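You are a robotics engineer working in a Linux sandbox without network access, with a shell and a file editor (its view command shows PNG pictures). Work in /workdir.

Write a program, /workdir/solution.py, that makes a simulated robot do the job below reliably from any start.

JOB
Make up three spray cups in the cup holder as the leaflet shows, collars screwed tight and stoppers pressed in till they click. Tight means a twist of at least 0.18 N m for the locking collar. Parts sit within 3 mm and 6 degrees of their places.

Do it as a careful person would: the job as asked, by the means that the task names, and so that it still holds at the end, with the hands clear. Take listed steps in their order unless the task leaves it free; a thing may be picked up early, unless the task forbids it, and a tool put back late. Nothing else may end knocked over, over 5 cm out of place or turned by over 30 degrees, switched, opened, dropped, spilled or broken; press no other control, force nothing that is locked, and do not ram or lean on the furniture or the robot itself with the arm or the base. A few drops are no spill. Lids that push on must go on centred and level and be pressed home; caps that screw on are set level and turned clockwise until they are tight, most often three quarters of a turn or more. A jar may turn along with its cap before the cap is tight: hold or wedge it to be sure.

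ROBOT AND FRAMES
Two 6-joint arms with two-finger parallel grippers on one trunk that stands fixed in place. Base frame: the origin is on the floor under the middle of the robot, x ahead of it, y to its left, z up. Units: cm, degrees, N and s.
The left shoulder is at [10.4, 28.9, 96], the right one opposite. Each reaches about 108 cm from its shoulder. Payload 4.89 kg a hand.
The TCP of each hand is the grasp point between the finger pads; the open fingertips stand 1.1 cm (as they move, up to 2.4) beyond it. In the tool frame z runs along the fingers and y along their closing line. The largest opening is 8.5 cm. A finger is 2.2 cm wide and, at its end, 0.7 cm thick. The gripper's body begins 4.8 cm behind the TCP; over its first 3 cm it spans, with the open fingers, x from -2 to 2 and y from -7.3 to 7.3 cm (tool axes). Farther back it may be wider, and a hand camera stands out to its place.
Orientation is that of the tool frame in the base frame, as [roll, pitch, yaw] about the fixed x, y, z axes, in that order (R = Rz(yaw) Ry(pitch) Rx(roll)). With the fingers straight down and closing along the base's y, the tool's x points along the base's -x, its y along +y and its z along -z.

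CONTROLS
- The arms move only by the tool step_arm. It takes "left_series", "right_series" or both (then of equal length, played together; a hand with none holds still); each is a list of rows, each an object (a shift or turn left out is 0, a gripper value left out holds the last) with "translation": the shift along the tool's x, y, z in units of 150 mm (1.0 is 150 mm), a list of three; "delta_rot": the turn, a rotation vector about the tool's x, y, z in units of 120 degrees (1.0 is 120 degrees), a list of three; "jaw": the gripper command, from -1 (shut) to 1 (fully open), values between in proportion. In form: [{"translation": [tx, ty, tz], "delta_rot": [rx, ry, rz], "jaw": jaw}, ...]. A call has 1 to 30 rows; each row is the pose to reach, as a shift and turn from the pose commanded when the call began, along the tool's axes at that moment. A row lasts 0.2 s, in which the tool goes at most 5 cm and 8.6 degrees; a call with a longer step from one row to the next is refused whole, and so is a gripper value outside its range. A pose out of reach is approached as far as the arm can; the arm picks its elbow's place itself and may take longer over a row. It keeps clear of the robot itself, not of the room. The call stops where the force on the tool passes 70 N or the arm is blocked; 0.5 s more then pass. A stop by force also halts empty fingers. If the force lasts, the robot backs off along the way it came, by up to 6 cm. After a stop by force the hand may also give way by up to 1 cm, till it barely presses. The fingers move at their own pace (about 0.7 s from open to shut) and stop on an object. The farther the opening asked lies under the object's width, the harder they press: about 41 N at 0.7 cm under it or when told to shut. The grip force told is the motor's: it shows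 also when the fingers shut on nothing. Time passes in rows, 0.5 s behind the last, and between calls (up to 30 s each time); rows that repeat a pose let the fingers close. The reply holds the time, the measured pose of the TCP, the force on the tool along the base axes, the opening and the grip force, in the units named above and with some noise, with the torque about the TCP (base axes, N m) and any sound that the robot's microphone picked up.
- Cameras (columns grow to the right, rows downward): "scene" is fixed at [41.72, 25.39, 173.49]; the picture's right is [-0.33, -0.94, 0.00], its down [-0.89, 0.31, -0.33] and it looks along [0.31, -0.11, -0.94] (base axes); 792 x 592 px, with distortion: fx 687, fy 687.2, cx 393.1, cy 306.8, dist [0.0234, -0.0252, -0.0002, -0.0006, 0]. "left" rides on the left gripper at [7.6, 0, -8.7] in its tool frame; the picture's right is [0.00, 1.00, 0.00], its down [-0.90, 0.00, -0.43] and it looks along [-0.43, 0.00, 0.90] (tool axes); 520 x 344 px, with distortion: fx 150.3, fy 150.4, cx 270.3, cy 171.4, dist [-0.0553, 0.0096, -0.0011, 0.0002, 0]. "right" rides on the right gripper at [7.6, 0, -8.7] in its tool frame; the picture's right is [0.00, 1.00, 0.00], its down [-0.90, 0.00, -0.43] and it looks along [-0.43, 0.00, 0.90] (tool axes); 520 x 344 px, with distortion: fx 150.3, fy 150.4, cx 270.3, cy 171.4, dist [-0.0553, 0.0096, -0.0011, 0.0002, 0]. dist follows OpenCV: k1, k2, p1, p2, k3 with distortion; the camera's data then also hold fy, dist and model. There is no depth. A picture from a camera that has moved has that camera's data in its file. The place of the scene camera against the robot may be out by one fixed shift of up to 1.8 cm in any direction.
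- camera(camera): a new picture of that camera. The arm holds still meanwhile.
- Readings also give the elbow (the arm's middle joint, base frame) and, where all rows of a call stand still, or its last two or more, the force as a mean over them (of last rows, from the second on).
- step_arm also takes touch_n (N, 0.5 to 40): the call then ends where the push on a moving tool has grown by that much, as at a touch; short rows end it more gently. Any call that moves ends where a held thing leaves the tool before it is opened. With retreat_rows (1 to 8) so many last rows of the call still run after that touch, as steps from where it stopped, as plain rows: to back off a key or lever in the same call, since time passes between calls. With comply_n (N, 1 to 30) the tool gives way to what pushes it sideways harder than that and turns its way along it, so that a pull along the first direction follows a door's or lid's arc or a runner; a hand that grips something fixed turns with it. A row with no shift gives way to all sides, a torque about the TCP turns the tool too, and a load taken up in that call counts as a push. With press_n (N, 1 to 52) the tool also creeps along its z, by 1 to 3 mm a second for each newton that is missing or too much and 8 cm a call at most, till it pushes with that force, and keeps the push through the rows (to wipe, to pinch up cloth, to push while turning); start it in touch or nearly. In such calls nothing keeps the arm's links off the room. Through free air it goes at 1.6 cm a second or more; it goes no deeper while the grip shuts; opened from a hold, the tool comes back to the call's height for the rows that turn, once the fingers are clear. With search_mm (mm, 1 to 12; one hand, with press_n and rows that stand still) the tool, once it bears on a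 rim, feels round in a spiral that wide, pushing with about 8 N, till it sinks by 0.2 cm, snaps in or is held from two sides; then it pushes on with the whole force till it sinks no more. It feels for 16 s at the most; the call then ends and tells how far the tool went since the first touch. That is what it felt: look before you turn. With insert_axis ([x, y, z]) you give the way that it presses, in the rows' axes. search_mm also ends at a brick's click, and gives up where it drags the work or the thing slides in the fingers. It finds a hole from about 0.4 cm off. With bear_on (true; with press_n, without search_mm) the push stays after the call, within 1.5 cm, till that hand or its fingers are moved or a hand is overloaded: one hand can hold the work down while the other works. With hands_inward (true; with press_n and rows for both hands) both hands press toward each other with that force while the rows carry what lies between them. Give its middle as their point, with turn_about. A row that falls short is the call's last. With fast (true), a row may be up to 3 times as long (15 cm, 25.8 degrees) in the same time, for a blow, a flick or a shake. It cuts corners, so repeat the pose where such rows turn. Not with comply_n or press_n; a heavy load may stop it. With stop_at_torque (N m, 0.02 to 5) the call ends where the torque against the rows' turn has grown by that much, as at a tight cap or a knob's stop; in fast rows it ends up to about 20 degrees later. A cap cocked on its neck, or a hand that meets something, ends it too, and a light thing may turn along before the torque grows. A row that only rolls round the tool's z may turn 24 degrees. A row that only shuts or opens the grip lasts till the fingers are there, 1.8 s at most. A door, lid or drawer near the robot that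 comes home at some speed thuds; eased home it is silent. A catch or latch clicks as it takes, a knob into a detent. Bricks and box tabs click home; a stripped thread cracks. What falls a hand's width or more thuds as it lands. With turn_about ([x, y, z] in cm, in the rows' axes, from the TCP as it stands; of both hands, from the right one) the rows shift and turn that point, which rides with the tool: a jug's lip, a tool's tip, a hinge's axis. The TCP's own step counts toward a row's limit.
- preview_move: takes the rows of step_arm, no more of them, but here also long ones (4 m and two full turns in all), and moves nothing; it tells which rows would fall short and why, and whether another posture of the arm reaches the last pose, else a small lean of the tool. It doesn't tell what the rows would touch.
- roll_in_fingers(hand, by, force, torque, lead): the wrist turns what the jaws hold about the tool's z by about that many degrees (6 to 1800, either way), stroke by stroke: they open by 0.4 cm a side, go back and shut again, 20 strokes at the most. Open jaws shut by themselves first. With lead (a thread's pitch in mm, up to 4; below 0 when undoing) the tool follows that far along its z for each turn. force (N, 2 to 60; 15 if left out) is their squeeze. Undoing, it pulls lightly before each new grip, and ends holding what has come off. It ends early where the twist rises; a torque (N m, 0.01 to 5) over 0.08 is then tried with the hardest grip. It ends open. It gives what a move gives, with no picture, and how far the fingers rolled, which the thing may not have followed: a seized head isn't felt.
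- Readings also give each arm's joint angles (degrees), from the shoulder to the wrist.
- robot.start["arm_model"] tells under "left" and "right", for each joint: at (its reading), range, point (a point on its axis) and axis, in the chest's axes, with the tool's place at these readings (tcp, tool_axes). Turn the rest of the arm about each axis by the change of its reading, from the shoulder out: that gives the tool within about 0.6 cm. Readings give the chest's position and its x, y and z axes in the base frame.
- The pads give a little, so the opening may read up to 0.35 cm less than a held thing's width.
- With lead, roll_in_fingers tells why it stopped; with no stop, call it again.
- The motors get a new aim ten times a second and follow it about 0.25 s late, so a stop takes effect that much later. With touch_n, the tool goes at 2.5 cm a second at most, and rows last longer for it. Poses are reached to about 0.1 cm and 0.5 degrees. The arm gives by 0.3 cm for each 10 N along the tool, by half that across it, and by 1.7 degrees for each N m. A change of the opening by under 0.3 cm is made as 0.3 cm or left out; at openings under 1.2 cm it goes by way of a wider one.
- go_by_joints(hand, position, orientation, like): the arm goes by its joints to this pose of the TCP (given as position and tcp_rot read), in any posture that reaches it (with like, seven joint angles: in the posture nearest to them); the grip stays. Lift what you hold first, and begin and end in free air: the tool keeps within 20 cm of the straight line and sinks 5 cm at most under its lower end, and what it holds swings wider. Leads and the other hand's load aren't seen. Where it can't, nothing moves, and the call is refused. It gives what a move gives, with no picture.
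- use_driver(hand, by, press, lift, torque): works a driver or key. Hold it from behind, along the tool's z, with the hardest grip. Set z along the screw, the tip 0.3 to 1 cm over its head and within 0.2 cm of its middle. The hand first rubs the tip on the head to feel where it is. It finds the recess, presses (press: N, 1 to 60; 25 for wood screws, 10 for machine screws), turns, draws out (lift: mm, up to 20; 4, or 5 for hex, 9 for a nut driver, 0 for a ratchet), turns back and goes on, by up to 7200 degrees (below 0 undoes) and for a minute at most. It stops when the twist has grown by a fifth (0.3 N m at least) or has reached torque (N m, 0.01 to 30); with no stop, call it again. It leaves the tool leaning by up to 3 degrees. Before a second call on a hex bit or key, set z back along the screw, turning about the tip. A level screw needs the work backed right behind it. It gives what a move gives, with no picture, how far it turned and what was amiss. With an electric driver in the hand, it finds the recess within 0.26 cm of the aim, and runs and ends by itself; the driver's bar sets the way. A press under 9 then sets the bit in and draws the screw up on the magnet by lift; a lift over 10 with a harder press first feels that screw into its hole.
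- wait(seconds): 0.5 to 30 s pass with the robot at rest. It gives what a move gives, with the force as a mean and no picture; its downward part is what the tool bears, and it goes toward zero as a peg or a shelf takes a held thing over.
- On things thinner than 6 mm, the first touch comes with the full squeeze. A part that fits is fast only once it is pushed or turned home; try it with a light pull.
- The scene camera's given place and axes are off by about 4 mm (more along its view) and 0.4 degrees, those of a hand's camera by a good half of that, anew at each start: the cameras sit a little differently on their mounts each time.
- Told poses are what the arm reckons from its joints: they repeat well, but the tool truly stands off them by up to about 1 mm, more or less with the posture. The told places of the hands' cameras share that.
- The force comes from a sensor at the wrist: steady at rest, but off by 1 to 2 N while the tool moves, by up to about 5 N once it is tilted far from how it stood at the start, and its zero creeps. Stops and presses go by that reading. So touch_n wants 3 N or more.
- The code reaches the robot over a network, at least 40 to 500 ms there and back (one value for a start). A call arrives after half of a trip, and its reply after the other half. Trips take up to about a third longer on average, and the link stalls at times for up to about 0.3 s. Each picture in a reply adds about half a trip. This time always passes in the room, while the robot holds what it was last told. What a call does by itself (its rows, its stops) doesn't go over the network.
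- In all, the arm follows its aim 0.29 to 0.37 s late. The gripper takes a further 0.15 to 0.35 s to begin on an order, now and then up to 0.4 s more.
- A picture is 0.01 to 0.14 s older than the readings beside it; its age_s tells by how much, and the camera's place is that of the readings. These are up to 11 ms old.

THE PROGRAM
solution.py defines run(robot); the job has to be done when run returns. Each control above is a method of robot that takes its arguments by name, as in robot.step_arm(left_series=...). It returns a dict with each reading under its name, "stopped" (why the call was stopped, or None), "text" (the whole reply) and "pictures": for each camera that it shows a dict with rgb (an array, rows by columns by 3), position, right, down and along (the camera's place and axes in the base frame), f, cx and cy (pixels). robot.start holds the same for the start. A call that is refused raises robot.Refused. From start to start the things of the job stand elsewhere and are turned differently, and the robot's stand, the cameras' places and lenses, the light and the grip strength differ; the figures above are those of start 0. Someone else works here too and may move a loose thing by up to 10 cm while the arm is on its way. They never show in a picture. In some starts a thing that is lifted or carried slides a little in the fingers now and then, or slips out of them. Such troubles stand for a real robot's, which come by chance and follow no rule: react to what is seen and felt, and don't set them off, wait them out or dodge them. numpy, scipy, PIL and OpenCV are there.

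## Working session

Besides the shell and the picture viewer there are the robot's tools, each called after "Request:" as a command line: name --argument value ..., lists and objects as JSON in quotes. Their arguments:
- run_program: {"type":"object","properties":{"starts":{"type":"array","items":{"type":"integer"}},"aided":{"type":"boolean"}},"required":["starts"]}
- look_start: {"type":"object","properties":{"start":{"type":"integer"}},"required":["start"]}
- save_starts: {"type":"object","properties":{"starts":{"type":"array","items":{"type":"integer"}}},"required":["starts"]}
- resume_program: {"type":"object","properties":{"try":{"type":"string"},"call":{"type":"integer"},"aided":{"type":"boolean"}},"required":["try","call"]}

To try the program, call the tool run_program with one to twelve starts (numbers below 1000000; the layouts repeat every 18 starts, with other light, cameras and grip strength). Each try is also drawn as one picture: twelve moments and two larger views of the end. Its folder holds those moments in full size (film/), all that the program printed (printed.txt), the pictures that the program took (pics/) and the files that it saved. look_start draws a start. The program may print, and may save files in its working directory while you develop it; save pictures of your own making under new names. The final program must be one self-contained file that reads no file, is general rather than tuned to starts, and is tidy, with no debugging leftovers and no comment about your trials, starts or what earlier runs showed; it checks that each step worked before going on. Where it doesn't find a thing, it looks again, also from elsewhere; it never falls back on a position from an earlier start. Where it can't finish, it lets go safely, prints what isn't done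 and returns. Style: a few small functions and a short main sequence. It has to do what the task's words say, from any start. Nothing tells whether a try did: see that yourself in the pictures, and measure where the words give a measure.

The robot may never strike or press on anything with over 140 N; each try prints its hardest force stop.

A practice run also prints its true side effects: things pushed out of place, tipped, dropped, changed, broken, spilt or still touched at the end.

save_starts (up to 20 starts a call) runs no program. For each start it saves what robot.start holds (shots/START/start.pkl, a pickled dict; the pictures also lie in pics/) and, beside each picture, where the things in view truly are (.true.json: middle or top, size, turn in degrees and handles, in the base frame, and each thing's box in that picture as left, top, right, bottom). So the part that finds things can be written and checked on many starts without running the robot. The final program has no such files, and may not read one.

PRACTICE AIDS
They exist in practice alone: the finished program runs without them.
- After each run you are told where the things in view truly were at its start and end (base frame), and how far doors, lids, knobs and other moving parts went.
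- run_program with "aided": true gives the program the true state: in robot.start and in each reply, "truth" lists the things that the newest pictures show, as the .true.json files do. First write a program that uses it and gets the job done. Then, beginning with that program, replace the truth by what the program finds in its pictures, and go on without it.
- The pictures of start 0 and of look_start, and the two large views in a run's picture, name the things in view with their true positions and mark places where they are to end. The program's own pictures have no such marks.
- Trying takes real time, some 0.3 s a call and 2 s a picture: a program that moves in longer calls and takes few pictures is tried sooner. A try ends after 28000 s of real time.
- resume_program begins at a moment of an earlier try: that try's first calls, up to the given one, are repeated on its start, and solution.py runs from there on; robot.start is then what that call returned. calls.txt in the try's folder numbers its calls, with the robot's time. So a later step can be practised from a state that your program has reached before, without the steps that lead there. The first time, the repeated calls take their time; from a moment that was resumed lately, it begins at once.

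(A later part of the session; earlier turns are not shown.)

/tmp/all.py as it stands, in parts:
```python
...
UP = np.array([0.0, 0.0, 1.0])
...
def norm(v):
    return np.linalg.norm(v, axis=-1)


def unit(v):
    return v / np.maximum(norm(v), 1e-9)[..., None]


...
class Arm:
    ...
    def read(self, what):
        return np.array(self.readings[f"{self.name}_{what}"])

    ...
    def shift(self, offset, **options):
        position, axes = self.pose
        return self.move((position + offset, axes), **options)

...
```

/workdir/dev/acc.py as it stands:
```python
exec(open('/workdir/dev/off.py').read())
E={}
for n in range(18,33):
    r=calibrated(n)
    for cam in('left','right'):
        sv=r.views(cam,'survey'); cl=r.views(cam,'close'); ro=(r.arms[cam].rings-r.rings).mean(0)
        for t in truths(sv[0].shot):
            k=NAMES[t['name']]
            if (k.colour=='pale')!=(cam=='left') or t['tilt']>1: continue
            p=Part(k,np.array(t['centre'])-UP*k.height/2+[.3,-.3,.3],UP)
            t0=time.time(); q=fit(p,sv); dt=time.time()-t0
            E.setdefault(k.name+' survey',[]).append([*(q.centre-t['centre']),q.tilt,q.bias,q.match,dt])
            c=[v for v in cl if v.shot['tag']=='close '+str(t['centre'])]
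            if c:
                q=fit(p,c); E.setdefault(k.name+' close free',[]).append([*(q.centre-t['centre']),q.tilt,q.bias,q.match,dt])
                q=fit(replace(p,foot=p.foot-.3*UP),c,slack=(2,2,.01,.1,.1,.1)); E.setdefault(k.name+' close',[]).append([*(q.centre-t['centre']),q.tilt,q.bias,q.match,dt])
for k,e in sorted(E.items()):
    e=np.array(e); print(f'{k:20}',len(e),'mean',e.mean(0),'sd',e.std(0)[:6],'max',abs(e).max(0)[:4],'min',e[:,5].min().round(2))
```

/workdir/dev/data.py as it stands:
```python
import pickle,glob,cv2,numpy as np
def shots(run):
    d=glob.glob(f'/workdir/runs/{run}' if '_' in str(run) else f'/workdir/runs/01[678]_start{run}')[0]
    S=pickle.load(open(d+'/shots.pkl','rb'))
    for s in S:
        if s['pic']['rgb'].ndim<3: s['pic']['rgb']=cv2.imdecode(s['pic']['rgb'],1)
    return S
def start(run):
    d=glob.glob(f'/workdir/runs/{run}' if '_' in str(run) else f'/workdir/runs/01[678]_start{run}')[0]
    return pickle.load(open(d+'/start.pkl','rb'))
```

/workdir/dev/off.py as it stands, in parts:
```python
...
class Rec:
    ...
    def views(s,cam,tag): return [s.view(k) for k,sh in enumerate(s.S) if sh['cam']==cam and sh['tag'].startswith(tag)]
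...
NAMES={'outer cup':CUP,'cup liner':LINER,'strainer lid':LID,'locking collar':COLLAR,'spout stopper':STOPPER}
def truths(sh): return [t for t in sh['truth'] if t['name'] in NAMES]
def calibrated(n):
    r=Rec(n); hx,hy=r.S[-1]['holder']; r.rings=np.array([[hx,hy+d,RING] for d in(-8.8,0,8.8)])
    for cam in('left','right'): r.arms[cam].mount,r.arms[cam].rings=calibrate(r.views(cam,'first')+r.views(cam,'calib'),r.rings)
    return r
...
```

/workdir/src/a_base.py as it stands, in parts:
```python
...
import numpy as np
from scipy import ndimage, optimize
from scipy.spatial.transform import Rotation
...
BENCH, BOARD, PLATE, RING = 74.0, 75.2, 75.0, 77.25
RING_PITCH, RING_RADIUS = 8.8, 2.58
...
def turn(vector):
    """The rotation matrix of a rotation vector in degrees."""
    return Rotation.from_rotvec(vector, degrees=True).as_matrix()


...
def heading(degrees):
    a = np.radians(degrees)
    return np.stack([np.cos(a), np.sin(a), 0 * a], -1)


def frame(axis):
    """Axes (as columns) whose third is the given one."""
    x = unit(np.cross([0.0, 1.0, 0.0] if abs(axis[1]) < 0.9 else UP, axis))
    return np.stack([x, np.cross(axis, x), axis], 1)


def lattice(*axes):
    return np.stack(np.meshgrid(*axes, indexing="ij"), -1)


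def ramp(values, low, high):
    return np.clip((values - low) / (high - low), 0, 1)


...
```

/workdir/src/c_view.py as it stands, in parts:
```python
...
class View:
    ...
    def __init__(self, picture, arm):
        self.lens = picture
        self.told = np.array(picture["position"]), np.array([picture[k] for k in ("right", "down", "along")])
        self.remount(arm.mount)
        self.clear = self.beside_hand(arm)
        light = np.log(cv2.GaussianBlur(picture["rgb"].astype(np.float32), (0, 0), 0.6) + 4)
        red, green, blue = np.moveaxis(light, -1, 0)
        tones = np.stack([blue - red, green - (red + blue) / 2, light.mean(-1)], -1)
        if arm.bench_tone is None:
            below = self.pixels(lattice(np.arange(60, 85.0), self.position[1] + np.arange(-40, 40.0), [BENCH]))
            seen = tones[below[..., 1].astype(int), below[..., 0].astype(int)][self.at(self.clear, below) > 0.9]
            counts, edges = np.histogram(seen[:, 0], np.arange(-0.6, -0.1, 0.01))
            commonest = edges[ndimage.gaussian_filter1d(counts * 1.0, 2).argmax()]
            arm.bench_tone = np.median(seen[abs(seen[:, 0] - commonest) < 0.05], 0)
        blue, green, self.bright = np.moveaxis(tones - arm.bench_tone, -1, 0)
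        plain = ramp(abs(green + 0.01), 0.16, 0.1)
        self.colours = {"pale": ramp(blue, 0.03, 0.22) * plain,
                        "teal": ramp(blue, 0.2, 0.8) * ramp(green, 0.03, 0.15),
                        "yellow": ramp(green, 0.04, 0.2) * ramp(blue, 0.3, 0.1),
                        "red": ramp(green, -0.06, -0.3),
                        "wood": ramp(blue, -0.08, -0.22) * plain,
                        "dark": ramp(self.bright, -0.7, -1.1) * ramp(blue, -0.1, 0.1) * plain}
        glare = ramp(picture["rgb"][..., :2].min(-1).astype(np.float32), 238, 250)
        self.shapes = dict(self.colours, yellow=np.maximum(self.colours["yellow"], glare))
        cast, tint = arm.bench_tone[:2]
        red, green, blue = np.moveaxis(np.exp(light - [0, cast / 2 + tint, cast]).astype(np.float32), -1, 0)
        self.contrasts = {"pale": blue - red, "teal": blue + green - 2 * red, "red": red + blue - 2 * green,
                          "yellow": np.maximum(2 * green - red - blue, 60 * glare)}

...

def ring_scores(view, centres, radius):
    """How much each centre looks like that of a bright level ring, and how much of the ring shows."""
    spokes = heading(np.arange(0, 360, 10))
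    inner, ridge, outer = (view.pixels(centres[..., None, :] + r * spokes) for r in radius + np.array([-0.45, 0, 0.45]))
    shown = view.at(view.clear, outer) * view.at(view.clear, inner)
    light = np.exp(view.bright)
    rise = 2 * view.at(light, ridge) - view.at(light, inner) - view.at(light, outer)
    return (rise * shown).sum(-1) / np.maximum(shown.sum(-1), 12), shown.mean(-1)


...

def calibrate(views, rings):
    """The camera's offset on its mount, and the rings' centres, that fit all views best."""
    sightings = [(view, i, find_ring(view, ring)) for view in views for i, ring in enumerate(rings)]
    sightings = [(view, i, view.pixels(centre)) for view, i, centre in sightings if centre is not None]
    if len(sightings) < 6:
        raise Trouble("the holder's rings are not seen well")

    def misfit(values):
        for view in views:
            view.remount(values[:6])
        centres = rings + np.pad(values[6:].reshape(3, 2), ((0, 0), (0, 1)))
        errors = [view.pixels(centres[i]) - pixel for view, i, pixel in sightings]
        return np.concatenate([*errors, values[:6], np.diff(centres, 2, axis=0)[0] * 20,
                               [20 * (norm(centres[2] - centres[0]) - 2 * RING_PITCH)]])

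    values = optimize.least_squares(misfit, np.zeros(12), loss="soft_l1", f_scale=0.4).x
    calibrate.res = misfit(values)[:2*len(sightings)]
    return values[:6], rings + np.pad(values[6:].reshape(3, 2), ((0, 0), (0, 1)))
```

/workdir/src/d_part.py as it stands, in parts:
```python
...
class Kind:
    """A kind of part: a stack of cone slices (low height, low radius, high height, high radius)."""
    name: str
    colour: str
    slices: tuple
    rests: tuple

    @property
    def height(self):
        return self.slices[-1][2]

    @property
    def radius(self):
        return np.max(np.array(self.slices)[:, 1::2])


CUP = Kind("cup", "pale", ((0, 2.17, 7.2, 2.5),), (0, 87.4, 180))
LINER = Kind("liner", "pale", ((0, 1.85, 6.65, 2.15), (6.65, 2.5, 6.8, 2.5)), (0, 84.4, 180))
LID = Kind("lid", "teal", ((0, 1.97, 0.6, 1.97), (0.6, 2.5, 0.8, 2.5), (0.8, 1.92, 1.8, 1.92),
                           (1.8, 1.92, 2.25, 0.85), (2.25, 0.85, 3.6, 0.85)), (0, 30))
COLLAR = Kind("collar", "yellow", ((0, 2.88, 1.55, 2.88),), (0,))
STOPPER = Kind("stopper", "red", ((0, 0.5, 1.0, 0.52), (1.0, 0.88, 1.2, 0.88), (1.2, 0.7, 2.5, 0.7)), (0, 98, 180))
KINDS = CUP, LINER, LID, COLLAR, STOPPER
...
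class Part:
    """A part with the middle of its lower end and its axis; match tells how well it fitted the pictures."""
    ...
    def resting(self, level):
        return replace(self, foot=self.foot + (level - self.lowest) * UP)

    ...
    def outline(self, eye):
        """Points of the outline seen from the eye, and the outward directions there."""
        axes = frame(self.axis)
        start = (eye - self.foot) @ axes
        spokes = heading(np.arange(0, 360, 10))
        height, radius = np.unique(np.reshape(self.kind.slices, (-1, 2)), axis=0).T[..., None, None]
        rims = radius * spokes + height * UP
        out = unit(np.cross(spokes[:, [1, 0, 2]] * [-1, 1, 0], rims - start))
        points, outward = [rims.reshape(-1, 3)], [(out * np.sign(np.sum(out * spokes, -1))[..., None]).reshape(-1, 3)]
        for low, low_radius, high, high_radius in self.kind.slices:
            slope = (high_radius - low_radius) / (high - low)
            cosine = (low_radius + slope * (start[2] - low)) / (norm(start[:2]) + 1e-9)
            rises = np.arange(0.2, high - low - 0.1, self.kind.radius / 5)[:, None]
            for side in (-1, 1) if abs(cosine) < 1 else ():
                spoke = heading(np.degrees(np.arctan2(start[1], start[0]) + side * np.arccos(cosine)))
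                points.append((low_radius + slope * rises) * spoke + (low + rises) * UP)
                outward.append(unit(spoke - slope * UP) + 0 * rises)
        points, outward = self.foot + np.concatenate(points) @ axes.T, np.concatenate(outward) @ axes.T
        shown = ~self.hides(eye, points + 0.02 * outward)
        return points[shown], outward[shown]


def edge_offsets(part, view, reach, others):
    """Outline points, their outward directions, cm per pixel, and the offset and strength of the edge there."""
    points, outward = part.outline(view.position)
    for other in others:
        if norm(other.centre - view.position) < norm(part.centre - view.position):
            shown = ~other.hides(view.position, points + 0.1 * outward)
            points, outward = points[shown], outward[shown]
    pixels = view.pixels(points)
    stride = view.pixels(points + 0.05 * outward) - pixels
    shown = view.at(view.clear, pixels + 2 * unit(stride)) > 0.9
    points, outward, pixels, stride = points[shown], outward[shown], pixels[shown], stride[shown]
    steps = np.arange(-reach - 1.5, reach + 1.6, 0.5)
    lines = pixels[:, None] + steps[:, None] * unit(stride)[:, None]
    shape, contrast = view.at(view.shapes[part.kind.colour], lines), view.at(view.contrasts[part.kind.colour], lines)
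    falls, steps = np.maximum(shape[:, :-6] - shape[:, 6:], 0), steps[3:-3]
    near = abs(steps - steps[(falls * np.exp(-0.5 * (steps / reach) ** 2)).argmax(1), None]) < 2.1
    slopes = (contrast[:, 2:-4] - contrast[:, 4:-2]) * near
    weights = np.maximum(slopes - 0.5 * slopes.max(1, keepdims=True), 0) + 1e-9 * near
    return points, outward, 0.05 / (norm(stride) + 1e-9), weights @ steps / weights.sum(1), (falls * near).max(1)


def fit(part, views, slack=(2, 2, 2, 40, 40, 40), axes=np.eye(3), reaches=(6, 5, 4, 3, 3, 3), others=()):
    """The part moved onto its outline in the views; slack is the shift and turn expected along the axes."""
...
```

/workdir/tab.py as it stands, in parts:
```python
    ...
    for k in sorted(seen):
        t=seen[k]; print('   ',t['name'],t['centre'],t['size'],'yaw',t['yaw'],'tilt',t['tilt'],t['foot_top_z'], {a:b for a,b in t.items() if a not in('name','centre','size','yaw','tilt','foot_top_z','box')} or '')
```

View /workdir/pics/a.png

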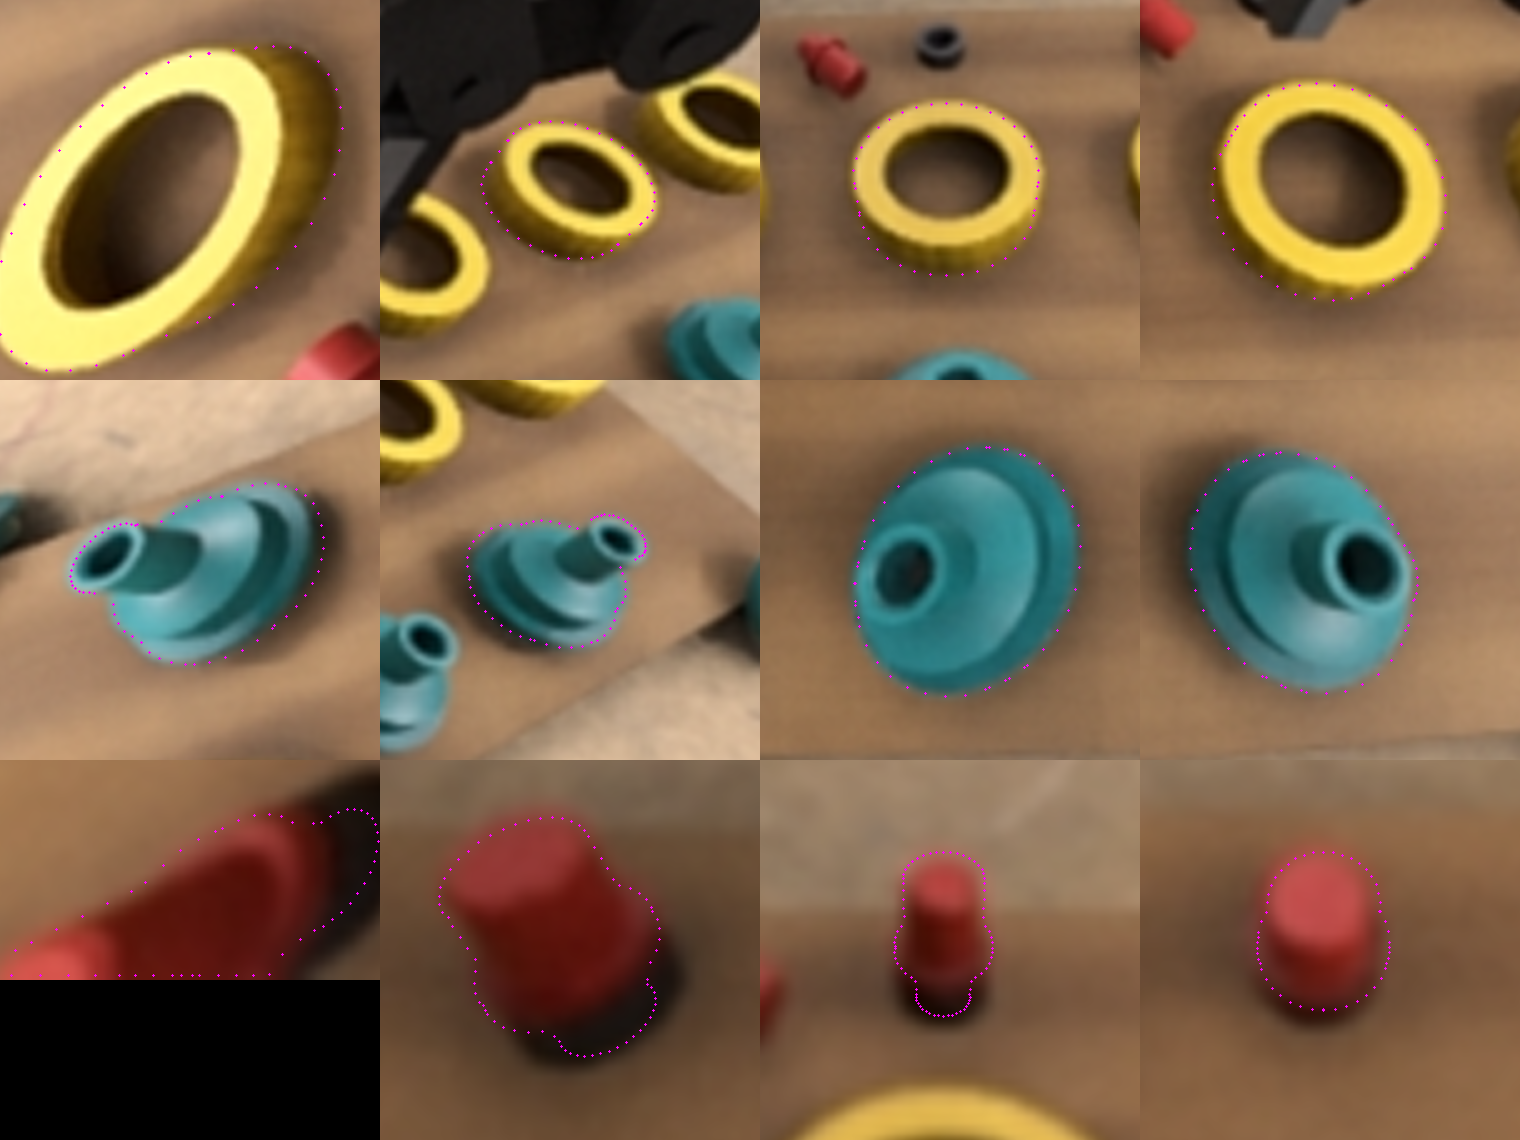

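```bash
cd /workdir; cp src/c_view.py /tmp/c_view.bak; for g in 0.5 1.0; do python3 - <<EOF
s=open('/tmp/c_view.bak').read()
s=s.replace("np.exp(light - [0, cast / 2 + tint, cast]).astype","np.exp(light - [0, cast / 2 + tint, cast] - $g * self.bright[..., None]).astype")
open('/workdir/src/c_view.py','w').write(s)
EOF
echo g $g; python3 dev/acc.py | grep -v "close  " | cut -c1-150; done
```

```text
g 0.5
collar close free    44 mean [-0.14 -0.01  0.64 10.2   0.02  0.8   0.02] sd [0.08 0.07 0.17 1.67 0.   0.09] max [ 0.33  0.14  0.92 15.69] min 0.4
collar survey        44 mean [-0.04 -0.03  0.23  8.88  0.39  0.82  0.02] sd [0.08 0.08 0.06 1.47 0.1  0.06] max [ 0.22  0.15  0.36 11.26] min 0.62
cup close free       37 mean [ 0.05  0.01  0.2   2.55 -0.02  0.67  0.02] sd [0.3  0.13 0.12 4.75 0.01 0.08] max [ 1.02  0.47  0.4  18.05] min 0.5
cup survey           37 mean [ 0.02  0.03  0.    0.4  -0.04  0.62  0.02] sd [0.05 0.05 0.04 0.21 0.08 0.06] max [0.09 0.14 0.1  0.98] min 0.5
lid close free       40 mean [ 0.16 -0.03 -0.24  1.64 -0.01  0.92  0.03] sd [0.08 0.08 0.15 0.89 0.   0.15] max [0.32 0.3  0.55 4.16] min 0.0
lid survey           40 mean [-0.01 -0.01  0.11  1.08 -0.38  0.91  0.03] sd [0.09 0.07 0.06 0.57 0.05 0.05] max [0.18 0.13 0.21 2.62] min 0.78
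liner close free     35 mean [-0.04  0.    0.25  1.16 -0.01  0.87  0.02] sd [0.07 0.06 0.1  0.66 0.03 0.06] max [0.21 0.12 0.45 3.25] min 0.7
liner survey         35 mean [0.02 0.   0.05 0.66 0.22 0.78 0.02] sd [0.05 0.07 0.06 0.41 0.11 0.09] max [0.1  0.15 0.14 1.75] min 0.54
stopper close free   21 mean [ 0.05 -0.04 -0.29  3.02 -0.01  0.87  0.02] sd [0.09 0.09 0.22 1.49 0.01 0.08] max [0.26 0.14 0.84 5.58] min 0.64
stopper survey       21 mean [-0.   -0.09 -0.04  3.9  -0.26  0.82  0.02] sd [0.08 0.1  0.04 1.1  0.05 0.06] max [0.16 0.24 0.14 6.19] min 0.61
g 1.0
collar close free    44 mean [-0.26 -0.    0.99 11.38  0.03  0.77  0.02] sd [0.09 0.07 0.24 1.76 0.01 0.09] max [ 0.47  0.15  1.4  16.98] min 0.38
collar survey        44 mean [-0.04 -0.01  0.3  11.18  0.72  0.77  0.02] sd [0.08 0.08 0.08 1.85 0.17 0.06] max [ 0.22  0.19  0.47 14.13] min 0.6
cup close free       37 mean [ 0.    0.02  0.28  2.31 -0.01  0.67  0.02] sd [0.26 0.1  0.13 3.93 0.02 0.08] max [ 0.96  0.39  0.5  16.28] min 0.51
cup survey           37 mean [ 0.02  0.03 -0.01  0.47  0.01  0.61  0.02] sd [0.05 0.05 0.04 0.27 0.11 0.06] max [0.09 0.15 0.08 1.16] min 0.49
lid close free       40 mean [ 0.17 -0.02 -0.3   2.64 -0.01  0.9   0.03] sd [0.09 0.09 0.22 2.47 0.01 0.16] max [ 0.35  0.32  0.99 15.68] min 0.0
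lid survey           40 mean [-0.01 -0.    0.13  3.02 -0.47  0.87  0.03] sd [0.09 0.1  0.08 2.12 0.07 0.06] max [0.21 0.2  0.25 8.56] min 0.73
liner close free     35 mean [-0.17  0.01  0.53  1.18  0.03  0.87  0.02] sd [0.08 0.05 0.13 0.52 0.03 0.05] max [0.33 0.11 0.77 2.84] min 0.73
liner survey         35 mean [0.01 0.   0.06 0.8  0.47 0.76 0.02] sd [0.05 0.07 0.06 0.47 0.14 0.08] max [0.1  0.15 0.18 1.75] min 0.52
stopper close free   21 mean [ 0.08 -0.04 -0.43  6.22 -0.    0.77  0.02] sd [0.13 0.09 0.33 3.21 0.02 0.12] max [ 0.48  0.14  1.52 16.68] min 0.49
stopper survey       21 mean [-0.01 -0.07 -0.08  3.05 -0.28  0.75  0.02] sd [0.08 0.09 0.08 2.01 0.09 0.09] max [0.16 0.22 0.19 9.95] min 0.46
```

```bash
cd /workdir; cp /tmp/c_view.bak src/c_view.py; python3 - <<'EOF'
s=open('src/d_part.py').read()
s=s.replace("    rests: tuple\n","    rests: tuple\n    hole: float = 0.0\n")
s=s.replace("((0, 2.88, 1.55, 2.88),), (0,))","((0, 2.88, 1.55, 2.88),), (0,), hole=2.05)")
s=s.replace('''        return points[shown], outward[shown]


def edge''','''        points, outward = points[shown], outward[shown]
        if self.kind.hole:
            rim = self.foot + (self.kind.hole * spokes + self.kind.height * UP) @ axes.T
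            inward = unit(np.cross(rim - eye, np.cross(spokes @ axes.T, self.axis)))
            points, outward = np.r_[points, rim], np.r_[outward, inward]
        return points, outward


def edge''')
open('src/d_part.py','w').write(s)
EOF
cat > /tmp/v.py <<'EOF'
exec(open('/workdir/dev/off.py').read())
E={}
for n in (19,20,21,24,26,27,29,32):
    r=calibrated(n)
    for cam in('left','right'):
        sv=r.views(cam,'survey'); cl=r.views(cam,'close')+r.views(cam,'calib')
        for t in truths(sv[0].shot):
            k=NAMES[t['name']]
            if (k.colour=='pale')!=(cam=='left') or t['tilt']>1 or t['foot_top_z'][0]<75: continue
            p=fit(Part(k,np.array([*t['centre'][:2],75.2]),UP),sv+cl,slack=(2,2,.01,.1,.1,.1))
            for v in cl:
                if norm(v.position-p.centre)>24: continue
                P,O,size,off,st=edge_offsets(p,v,3,()); rel=P-p.foot
                for q,o,s_,f,w in zip(rel,O,size,off,st):
                    if w>.4:
                        zr=(round(q[2],2),round(norm(q[:2]),2))
                        if zr not in [(a,b) for a,b in np.reshape(k.slices,(-1,2))]+[(1.55,2.05)]: zr=('side',round(q[2]))
                        E.setdefault((k.name,str(zr[0]),float(zr[1]),'up' if o[2]>.25 else 'dn' if o[2]<-.25 else 'lat'),[]).append((f*s_,f,np.dot(o[:2],q[:2])>0))
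for k,e in sorted(E.items()):
    e=np.array(e)
    if len(e)>60: print(k,len(e),np.median(e,0).round(3),e[:,0].std().round(2))
EOF
python3 /tmp/v.py
```

```text
('collar', '-0.0', 2.88, 'lat') 245 [-0.01 -0.08  1.  ] 0.06
('collar', '0.0', 2.88, 'dn') 399 [-0.08 -0.64  1.  ] 0.05
('collar', '0.0', 2.88, 'lat') 724 [-0.03 -0.24  1.  ] 0.07
('collar', '1.55', 2.05, 'dn') 1132 [0.17 1.42 0.  ] 0.05
('collar', '1.55', 2.05, 'lat') 1812 [0.1  0.91 0.  ] 0.04
('collar', '1.55', 2.05, 'up') 703 [0.08 0.65 0.  ] 0.04
('collar', '1.55', 2.88, 'lat') 1192 [0.06 0.5  1.  ] 0.03
('collar', '1.55', 2.88, 'up') 1445 [0.03 0.25 1.  ] 0.04
('collar', 'side', 0.0, 'lat') 186 [0.05 0.42 1.  ] 0.04
('collar', 'side', 1.0, 'lat') 372 [0.07 0.59 1.  ] 0.03
('cup', '-0.0', 2.17, 'dn') 122 [-0.05 -0.42  1.  ] 0.03
('cup', '-0.0', 2.17, 'lat') 343 [-0.01 -0.08  1.  ] 0.04
('cup', '0.0', 2.17, 'dn') 101 [-0.03 -0.22  1.  ] 0.02
('cup', '0.0', 2.17, 'lat') 359 [-0.01 -0.06  1.  ] 0.03
('cup', '7.2', 2.5, 'lat') 570 [0.04 0.35 1.  ] 0.03
('cup', '7.2', 2.5, 'up') 518 [-0.01 -0.11  1.  ] 0.03
('cup', 'side', 0.0, 'lat') 123 [0.01 0.04 1.  ] 0.03
('cup', 'side', 1.0, 'lat') 253 [-0.   -0.01  1.  ] 0.03
('cup', 'side', 2.0, 'lat') 251 [-0.05 -0.38  1.  ] 0.06
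('cup', 'side', 3.0, 'lat') 247 [-0.13 -1.05  1.  ] 0.08
('cup', 'side', 4.0, 'lat') 243 [-0.13 -1.11  1.  ] 0.08
('cup', 'side', 5.0, 'lat') 243 [-0.05 -0.43  1.  ] 0.07
('cup', 'side', 6.0, 'lat') 241 [0.01 0.13 1.  ] 0.04
('cup', 'side', 7.0, 'lat') 285 [0.04 0.38 1.  ] 0.03
('cup', 'side', 7.0, 'up') 239 [-0.   -0.04  1.  ] 0.03
('lid', '0.6', 2.5, 'dn') 887 [-0.08 -0.77  1.  ] 0.04
('lid', '0.6', 2.5, 'lat') 1534 [-0.04 -0.36  1.  ] 0.05
('lid', '0.8', 2.5, 'lat') 1710 [-0.03 -0.24  1.  ] 0.04
('lid', '0.8', 2.5, 'up') 1078 [-0.02 -0.17  1.  ] 0.04
('lid', '1.8', 1.92, 'up') 342 [-0.01 -0.04  1.  ] 0.04
('lid', '3.6', 0.85, 'up') 627 [0.01 0.07 1.  ] 0.04
('liner', '-0.0', 1.85, 'dn') 133 [-0.05 -0.36  1.  ] 0.03
('liner', '-0.0', 1.85, 'lat') 336 [-0.03 -0.21  1.  ] 0.04
('liner', '0.0', 1.85, 'dn') 72 [-0.08 -0.7   1.  ] 0.03
('liner', '0.0', 1.85, 'lat') 138 [-0.04 -0.3   1.  ] 0.05
('liner', '6.65', 2.5, 'lat') 331 [-0.   -0.02  1.  ] 0.02
('liner', '6.8', 2.5, 'lat') 321 [-0.   -0.02  1.  ] 0.02
('liner', '6.8', 2.5, 'up') 505 [0.01 0.04 1.  ] 0.02
('liner', 'side', 0.0, 'lat') 84 [-0.02 -0.16  1.  ] 0.04
('liner', 'side', 1.0, 'lat') 168 [-0.02 -0.15  1.  ] 0.07
('liner', 'side', 2.0, 'lat') 168 [-0.01 -0.08  1.  ] 0.07
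('liner', 'side', 3.0, 'lat') 132 [0.01 0.12 1.  ] 0.04
('liner', 'side', 4.0, 'lat') 78 [0.02 0.2  1.  ] 0.05
('liner', 'side', 7.0, 'up') 65 [-0.02 -0.14  1.  ] 0.02
('stopper', '-0.0', 0.5, 'dn') 304 [-0.1  -0.68  1.  ] 0.09
('stopper', '1.0', 0.88, 'dn') 274 [0.02 0.13 1.  ] 0.04
('stopper', '1.0', 0.88, 'lat') 319 [-0.01 -0.06  1.  ] 0.05
('stopper', '1.2', 0.88, 'lat') 313 [-0.02 -0.14  1.  ] 0.05
('stopper', '1.2', 0.88, 'up') 98 [0.02 0.14 1.  ] 0.05
('stopper', '2.5', 0.7, 'lat') 261 [-0.04 -0.34  1.  ] 0.04
('stopper', '2.5', 0.7, 'up') 529 [-0.07 -0.5   1.  ] 0.04
('stopper', 'side', 2.0, 'lat') 128 [-0.03 -0.24  1.  ] 0.04
```

```bash
cd /workdir; sed -i 's/((0, 2.88, 1.55, 2.88),), (0,), hole=2.05)/((0, 2.84, 1.55, 2.95),), (0,), hole=1.95)/; s/(0.6, 2.5, 0.8, 2.5), (0.8, 1.92/(0.67, 2.46, 0.8, 2.47), (0.8, 1.92/; s/((0, 1.97, 0.6, 1.97)/((0, 1.95, 0.67, 1.95)/; s/(1.2, 0.7, 2.5, 0.7)/(1.2, 0.69, 2.48, 0.66)/' src/d_part.py; python3 dev/acc.py | grep -v "^cup\|^liner" | cut -c1-160
```

```text
collar close         44 mean [-0.05 -0.03 -0.    0.    0.07  0.81  0.02] sd [0.08 0.07 0.   0.   0.1  0.1 ] max [0.19 0.13 0.   0.  ] min 0.36
collar close free    44 mean [ 0.08 -0.03 -0.32  2.51  0.16  0.88  0.02] sd [0.07 0.08 0.13 1.29 0.09 0.08] max [0.21 0.15 0.91 8.94] min 0.51
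collar survey        44 mean [-0.03 -0.04 -0.14  2.02  0.15  0.81  0.02] sd [0.08 0.07 0.05 0.95 0.1  0.06] max [0.22 0.15 0.29 5.63] min 0.62
lid close            40 mean [ 0.04 -0.04  0.    0.    0.03  0.92  0.03] sd [0.09 0.08 0.   0.   0.04 0.15] max [0.3 0.3 0.  0. ] min 0.0
lid close free       40 mean [ 0.02 -0.03 -0.01  1.49 -0.    0.93  0.03] sd [0.09 0.08 0.11 0.95 0.   0.15] max [0.3  0.3  0.3  3.65] min 0.0
lid survey           40 mean [-0.   -0.01  0.05  1.14 -0.12  0.91  0.03] sd [0.08 0.07 0.05 0.56 0.04 0.05] max [0.18 0.13 0.13 2.48] min 0.79
stopper close        21 mean [-0.02 -0.04  0.    0.    0.02  0.9   0.02] sd [0.06 0.09 0.   0.   0.06 0.05] max [0.12 0.15 0.   0.  ] min 0.77
stopper close free   21 mean [-0.04 -0.04  0.02  2.59  0.    0.92  0.02] sd [0.13 0.09 0.28 0.95 0.02 0.05] max [0.26 0.15 0.56 4.15] min 0.79
stopper survey       21 mean [ 0.   -0.1   0.03  5.33 -0.15  0.83  0.02] sd [0.07 0.11 0.05 1.82 0.1  0.03] max [ 0.16  0.24  0.13 10.82] min 0.72
```

```bash
cd /workdir; python3 - <<'EOF'
s=open('src/c_view.py').read()
s=s.replace('''        blue, green, self.bright = np.moveaxis''','''        blue, green, self.bright = np.moveaxis''').replace('''        glare = ramp(''','''        self.colours["ground"] = 1 - np.max([v for k, v in self.colours.items() if k != "wood"], 0)
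        self.colours["plate"] = ramp(blue, 0.28, 0.38) * plain
        self.blue = blue
        glare = ramp(''')
s=s.replace('''def ring_scores(''','''def votes(views, points, colour):
    """How many of the views show the colour at the points."""
    pixels = [view.pixels(points) for view in views]
    return sum(view.at(view.colours[colour] * view.clear, at) for view, at in zip(views, pixels))


def ring_scores(''').replace('''def calibrate(''','''def find_holder(view):
    """The centres of the holder's three rings, from right to left, or None."""
    centres = lattice(np.arange(45, 100, 0.4), np.arange(-30, 40, 0.4), [RING])[:, :, 0]
    plate = ndimage.uniform_filter(votes([view], centres, "plate"), 18)
    scores = np.zeros_like(plate)
    scores[plate > 0.4] = ring_scores(view, centres[plate > 0.4], RING_RADIUS)[0]
    best, rings = 0.15, None
    for way in RING_PITCH * heading(np.arange(60, 121, 2)):
        row = np.min([ndimage.shift(scores, i * way[:2] / 0.4, order=1) for i in (-1, 0, 1)], 0)
        if row.max() > best:
            best, rings = row.max(), centres.reshape(-1, 3)[row.argmax()] + np.outer([-1, 0, 1], way)
    return rings


def calibrate(''')
open('src/c_view.py','w').write(s)
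s=open('src/d_part.py').read()
s+='''def poses(kind, centre, level):
    """The ways in which a part can rest about that place."""
    for tilt in kind.rests:
        for bearing in range(0, 360, 45) if tilt % 180 else [0]:
            axis = turn(tilt * heading(bearing)) @ UP
            yield Part(kind, centre - axis * kind.height / 2, axis).resting(level)


def looks(part, views):
    """The brightness and the blueness of a part's surface."""
    samples = []
    for view in views:
        points, outward = part.outline(view.position)
        pixels = view.pixels(np.r_[points - 0.25 * outward, points - 0.8 * outward])
        pixels = pixels[view.at(view.clear, pixels) > 0.9]
        samples.append([view.at(view.bright, pixels), view.at(view.blue, pixels)])
    return np.percentile(np.concatenate(samples, 1), 75, axis=1) if sum(len(s[0]) for s in samples) else np.zeros(2)


def identify(kinds, centre, level, views, others=()):
    """The part, in the pose that fits best, which the views show about that place."""
    tries = [fit(part, views[:3], (1, 1, 0.6, 20, 20, 20), reaches=(8, 5, 3), others=others)
             for kind in kinds for part in poses(kind, centre, level)]
    tries.sort(key=lambda part: -part.match)
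    best = [fit(part, views, others=others) for kind in kinds for part in [p for p in tries if p.kind is kind][:3]]
    identify.all = best
    return max(best, key=lambda part: part.match)


'''
open('src/d_part.py','w').write(s)
EOF
cat > src/e_map.py <<'EOF'
# ---------------------------------------------------------------- the bench

class Bench:
    """What stands where: the fixed things as a map of heights, the loose parts and the parts in the holder."""
    CELL = 0.2

    def __init__(self, rings, views):
        self.rings, self.middle = rings, rings[1]
        self.corner = self.middle[:2] - [45, 75]
        self.cells = lattice(*(c + np.arange(0, size, self.CELL) for c, size in zip(self.corner, (90, 150))), [0])[:, :, 0]
        self.loose, self.stacks = [], [[], [], []]
        x, y = np.moveaxis(self.cells[..., :2], -1, 0)
        self.front, self.wall = self.edges(views)
        self.floor = np.where(self.boards(views), BOARD, BENCH)
        along, across = np.moveaxis(abs((self.cells - self.middle) @ frame(unit(rings[2] - rings[0]))[:, :0:-1]), -1, 0)
        offset = self.cells[..., :2] - self.middle[:2]
        way = unit(rings[2] - rings[0])[:2]
        self.holder = (abs(offset @ way) < 12.7) & (abs(offset @ [way[1], -way[0]]) < 4.7)
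        self.floor[self.holder] = PLATE
        self.fixed = np.maximum(self.floor, self.leaflet(views))
        for ring in rings:
            self.fixed[norm(self.cells[..., :2] - ring[:2]) < 2.8] = RING + 0.2
        self.fixed[y > self.wall] = 200
        self.sockets = []

    def at(self, heights, points):
        index = ((points[..., :2] - self.corner) / self.CELL + 0.5).astype(int)
        return heights[np.clip(index[..., 0], 0, len(heights) - 1), np.clip(index[..., 1], 0, heights.shape[1] - 1)]

    def edges(self, views):
        """The x of the bench's front edge and the y of its left end, where the wall is."""
        points = lattice(self.middle[0] + np.arange(-40, 8, 0.5), self.middle[1] + np.arange(-15, 75, 0.5), [BENCH])[:, :, 0]
        ground = votes(views, points, "ground") / (sum(v.at(v.clear, v.pixels(points)) for v in views) + 0.01) > 0.75
        front = np.argmax(ground[:, :100].mean(1) > 0.6)
        return points[front, 0, 0], points[0, np.flatnonzero(ground[front:].mean(0) > 0.4)[-1], 1]

    def boards(self, views):
        cells = self.cells + BOARD * UP
        wood = votes(views, cells, "wood") > 0.6 * votes(views, cells, "ground") + 0.2
        wood = ndimage.binary_opening(wood & (cells[..., 0] > self.front), iterations=2)
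        labels, count = ndimage.label(ndimage.binary_closing(wood, iterations=3))
        mask = np.zeros(wood.shape, np.uint8)
        for label in range(1, count + 1):
            where = np.argwhere(labels == label)[:, ::-1]
            if len(where) * self.CELL ** 2 > 100:
                cv2.fillConvexPoly(mask, cv2.boxPoints(cv2.minAreaRect(where)).round().astype(np.int32), 1)
                self.dbg = getattr(self,'dbg',[])+[cv2.minAreaRect(where)]
        return mask > 0

    def leaflet(self, views):
        """The heights of the leaflet, which stands behind the holder and leans back."""
        points = lattice(self.middle[0] + np.arange(5.5, 25, 0.1), self.middle[1] + np.arange(-16, 11.0), [BENCH])[:, :, 0]
        covered = ndimage.minimum_filter1d(votes(views, points, "pale") > votes(views, points, "ground") * 3, 8, axis=0, origin=-4)
        feet = points[covered.argmax(0), np.arange(points.shape[1])]
        slope, start = stats.siegelslopes(feet[:, 0], feet[:, 1])
        foot, along = np.array([start, 0, BENCH]), unit(np.array([slope, 1, 0]))
        back = np.cross(along, UP)
        spans = self.middle[1] + np.arange(-40, 40, 0.2)
        points = foot + spans[:, None] * along + 8 * (UP + back / 2)
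        labels = ndimage.label(votes(views, points, "ground") < 0.3 * votes(views, points, "pale") + 0.5)[0]
        ends = spans[labels == labels[len(spans) // 2]][[0, -1]]
        self.dbg2 = slope, start + slope*self.middle[1] - self.middle[0], ends - self.middle[1]
        depth, span = (self.cells - foot) @ back, (self.cells - foot) @ along
        return np.where((span > ends[0]) & (span < ends[1]) & (depth > 0), np.minimum(BENCH + 2.1 * depth, 102), 0)

    def find_parts(self, views, region):
        """The loose parts that the views show on the cells of the region."""
        cells, floor = self.cells[::2, ::2], self.floor[::2, ::2]
        region = region[::2, ::2] & (cells[..., 0] > self.front - 2) & (self.fixed[::2, ::2] < RING)
        found = []
        for kinds, rise in ((CUP, LINER), 2.4), ((LID,), 1.0), ((COLLAR,), 1.2), ((STOPPER,), 1.0):
            points = cells[region] + (floor[region] + rise)[:, None] * UP
            coloured = votes(views, points, kinds[0].colour)
            solid = np.zeros(region.shape, np.float32)
            solid[region] = (coloured > 1.2) & (coloured > 4 * votes(views, points, "ground"))
            size = int(kinds[0].radius / self.CELL) // 2 * 2 + 1
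            disc = cv2.getStructuringElement(cv2.MORPH_ELLIPSE, (size, size)).astype(np.float32)
            for _ in range(16):
                share = ndimage.gaussian_filter(cv2.filter2D(solid, -1, disc / disc.sum()), 1)
                if share.max() < 0.3:
                    break
                centre = cells.reshape(-1, 3)[share.argmax()]
                nearest = sorted(views, key=lambda view: norm(view.position - centre)
                                 + 50 * (view.at(view.clear, view.pixels(centre + [[0, 0, 77]]))[0] < 0.5))
                part = identify(kinds, centre, self.at(self.floor, centre), nearest[:5], found)
                part.all = identify.all; part.share=share.max(); part.looks=looks(part,nearest[:5])
                solid[norm(cells[..., :2] - centre[:2]) < 0.8 * kinds[0].radius] = 0
                if part.match > 0.3 and all(norm(part.centre - p.centre) > 0.6 * (part.kind.radius + p.kind.radius) for p in found):
                    found.append(part)
                    for height in (0.25, 0.75):
                        middle = part.foot + height * part.kind.height * part.axis
                        solid[norm(cells[..., :2] - middle[:2]) < part.kind.radius + 0.6] = 0
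                else: print('      rej',part.kind.name,part.centre,round(part.match,2),round(part.share,2))
        return found


EOF
sed -i 's/from scipy import ndimage, optimize/from scipy import ndimage, optimize, stats/' src/a_base.py
sed -i '/along, across = np.moveaxis(abs/d' src/e_map.py
cat > dev/det.py <<'EOF'
exec(open('/workdir/dev/off.py').read())
for n in map(int,sys.argv[1:]):
    r=calibrated(n); t0=time.time()
    hs=[find_holder(r.views(c,'first')[0]) for c in('left','right')]; t1=time.time()
    V={c:r.views(c,'survey')+r.views(c,'first') for c in('left','right')}
    b=Bench(r.arms['left'].rings,V['left']+V['right']); t2=time.time()
    print(n,'holder',[None if h is None else abs(h-r.rings).max().round(1).item() for h in hs],'front',round(b.front-b.middle[0],1),'wall',round(b.wall-b.middle[1],1),'leaf',*[np.round(x,2) for x in b.dbg2],'boards',[((np.array(d[0][::-1])*.2+b.corner).round(1).tolist(),(np.array(d[1])*.2).round(1).tolist(),round(d[2])) for d in b.dbg])
    P=[]
    for c,s in(('left',1),('right',-1)):
        d=(b.cells[...,1]-b.middle[1])*s; P+=b.find_parts(V[c],(d>-2)&(d<58))
    T=truths(V['left'][0].shot); out=[]
    for p in P:
        t=min(T,key=lambda t:norm(p.centre-t['centre'])); e=norm(p.centre-t['centre'])
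        bad=e>.35 or NAMES[t['name']] is not p.kind or abs(p.tilt-t['tilt'])>8
        if bad or p.match<.5: print('   ','BAD' if bad else 'low',p.kind.name,p.centre,round(p.tilt),round(p.match,2),'|',t['name'],t['centre'],t['tilt'],[(q.kind.name[0],round(q.tilt),round(q.match,2)) for q in p.all])
        if p.kind.colour=='pale': print(t['name'][-3:],t['tilt'],*p.looks.round(2),*[round(max(q.match for q in p.all if q.kind is k),2) for k in(CUP,LINER)],file=open('/tmp/looks.txt','a'))
    for t in T:
        if not any(norm(p.centre-t['centre'])<1.5 for p in P): print('    MISSED',t['name'],t['centre'],t['tilt'])
    print('    times',round(t1-t0,1),round(t2-t1,1),round(time.time()-t2,1))
EOF
rm -f /tmp/looks.txt; python3 dev/det.py 18 19 20 21 22 23 24 25 26 27 28 29 30 31 32
```

```text
18 holder [0.2, 0.2] front -23.0 wall 60.0 leaf 0.03 12.82 [-4.6  4. ] boards [([79.8, -19.2], [21.6, 24.8], 90), ([78.9, 37.1], [23.8, 16.6], 0)]
      rej cup [107.18  22.48  77.92] 0.21 1.0
      rej cup [111.96  23.33  75.04] 0.2 0.99
      rej cup [106.84  19.49  77.24] 0.27 0.95
      rej cup [80.83 10.9  75.27] 0.26 0.89
      rej cup [116.51  16.59  76.78] 0.26 0.83
      rej cup [85.19 11.7  74.09] 0.24 0.71
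      rej cup [57.55 64.32 73.96] 0.3 0.61
      rej cup [57.94 57.47 75.26] 0.25 0.61
      rej liner [112.81 -10.85  77.68] 0.29 0.97
      rej cup [82.63  3.87 75.23] 0.27 0.92
      rej cup [106.04  -5.19  76.35] 0.2 0.91
      rej cup [101.24  -6.44  81.78] 0.24 0.68
      rej cup [85.08  6.29 74.21] 0.24 0.66
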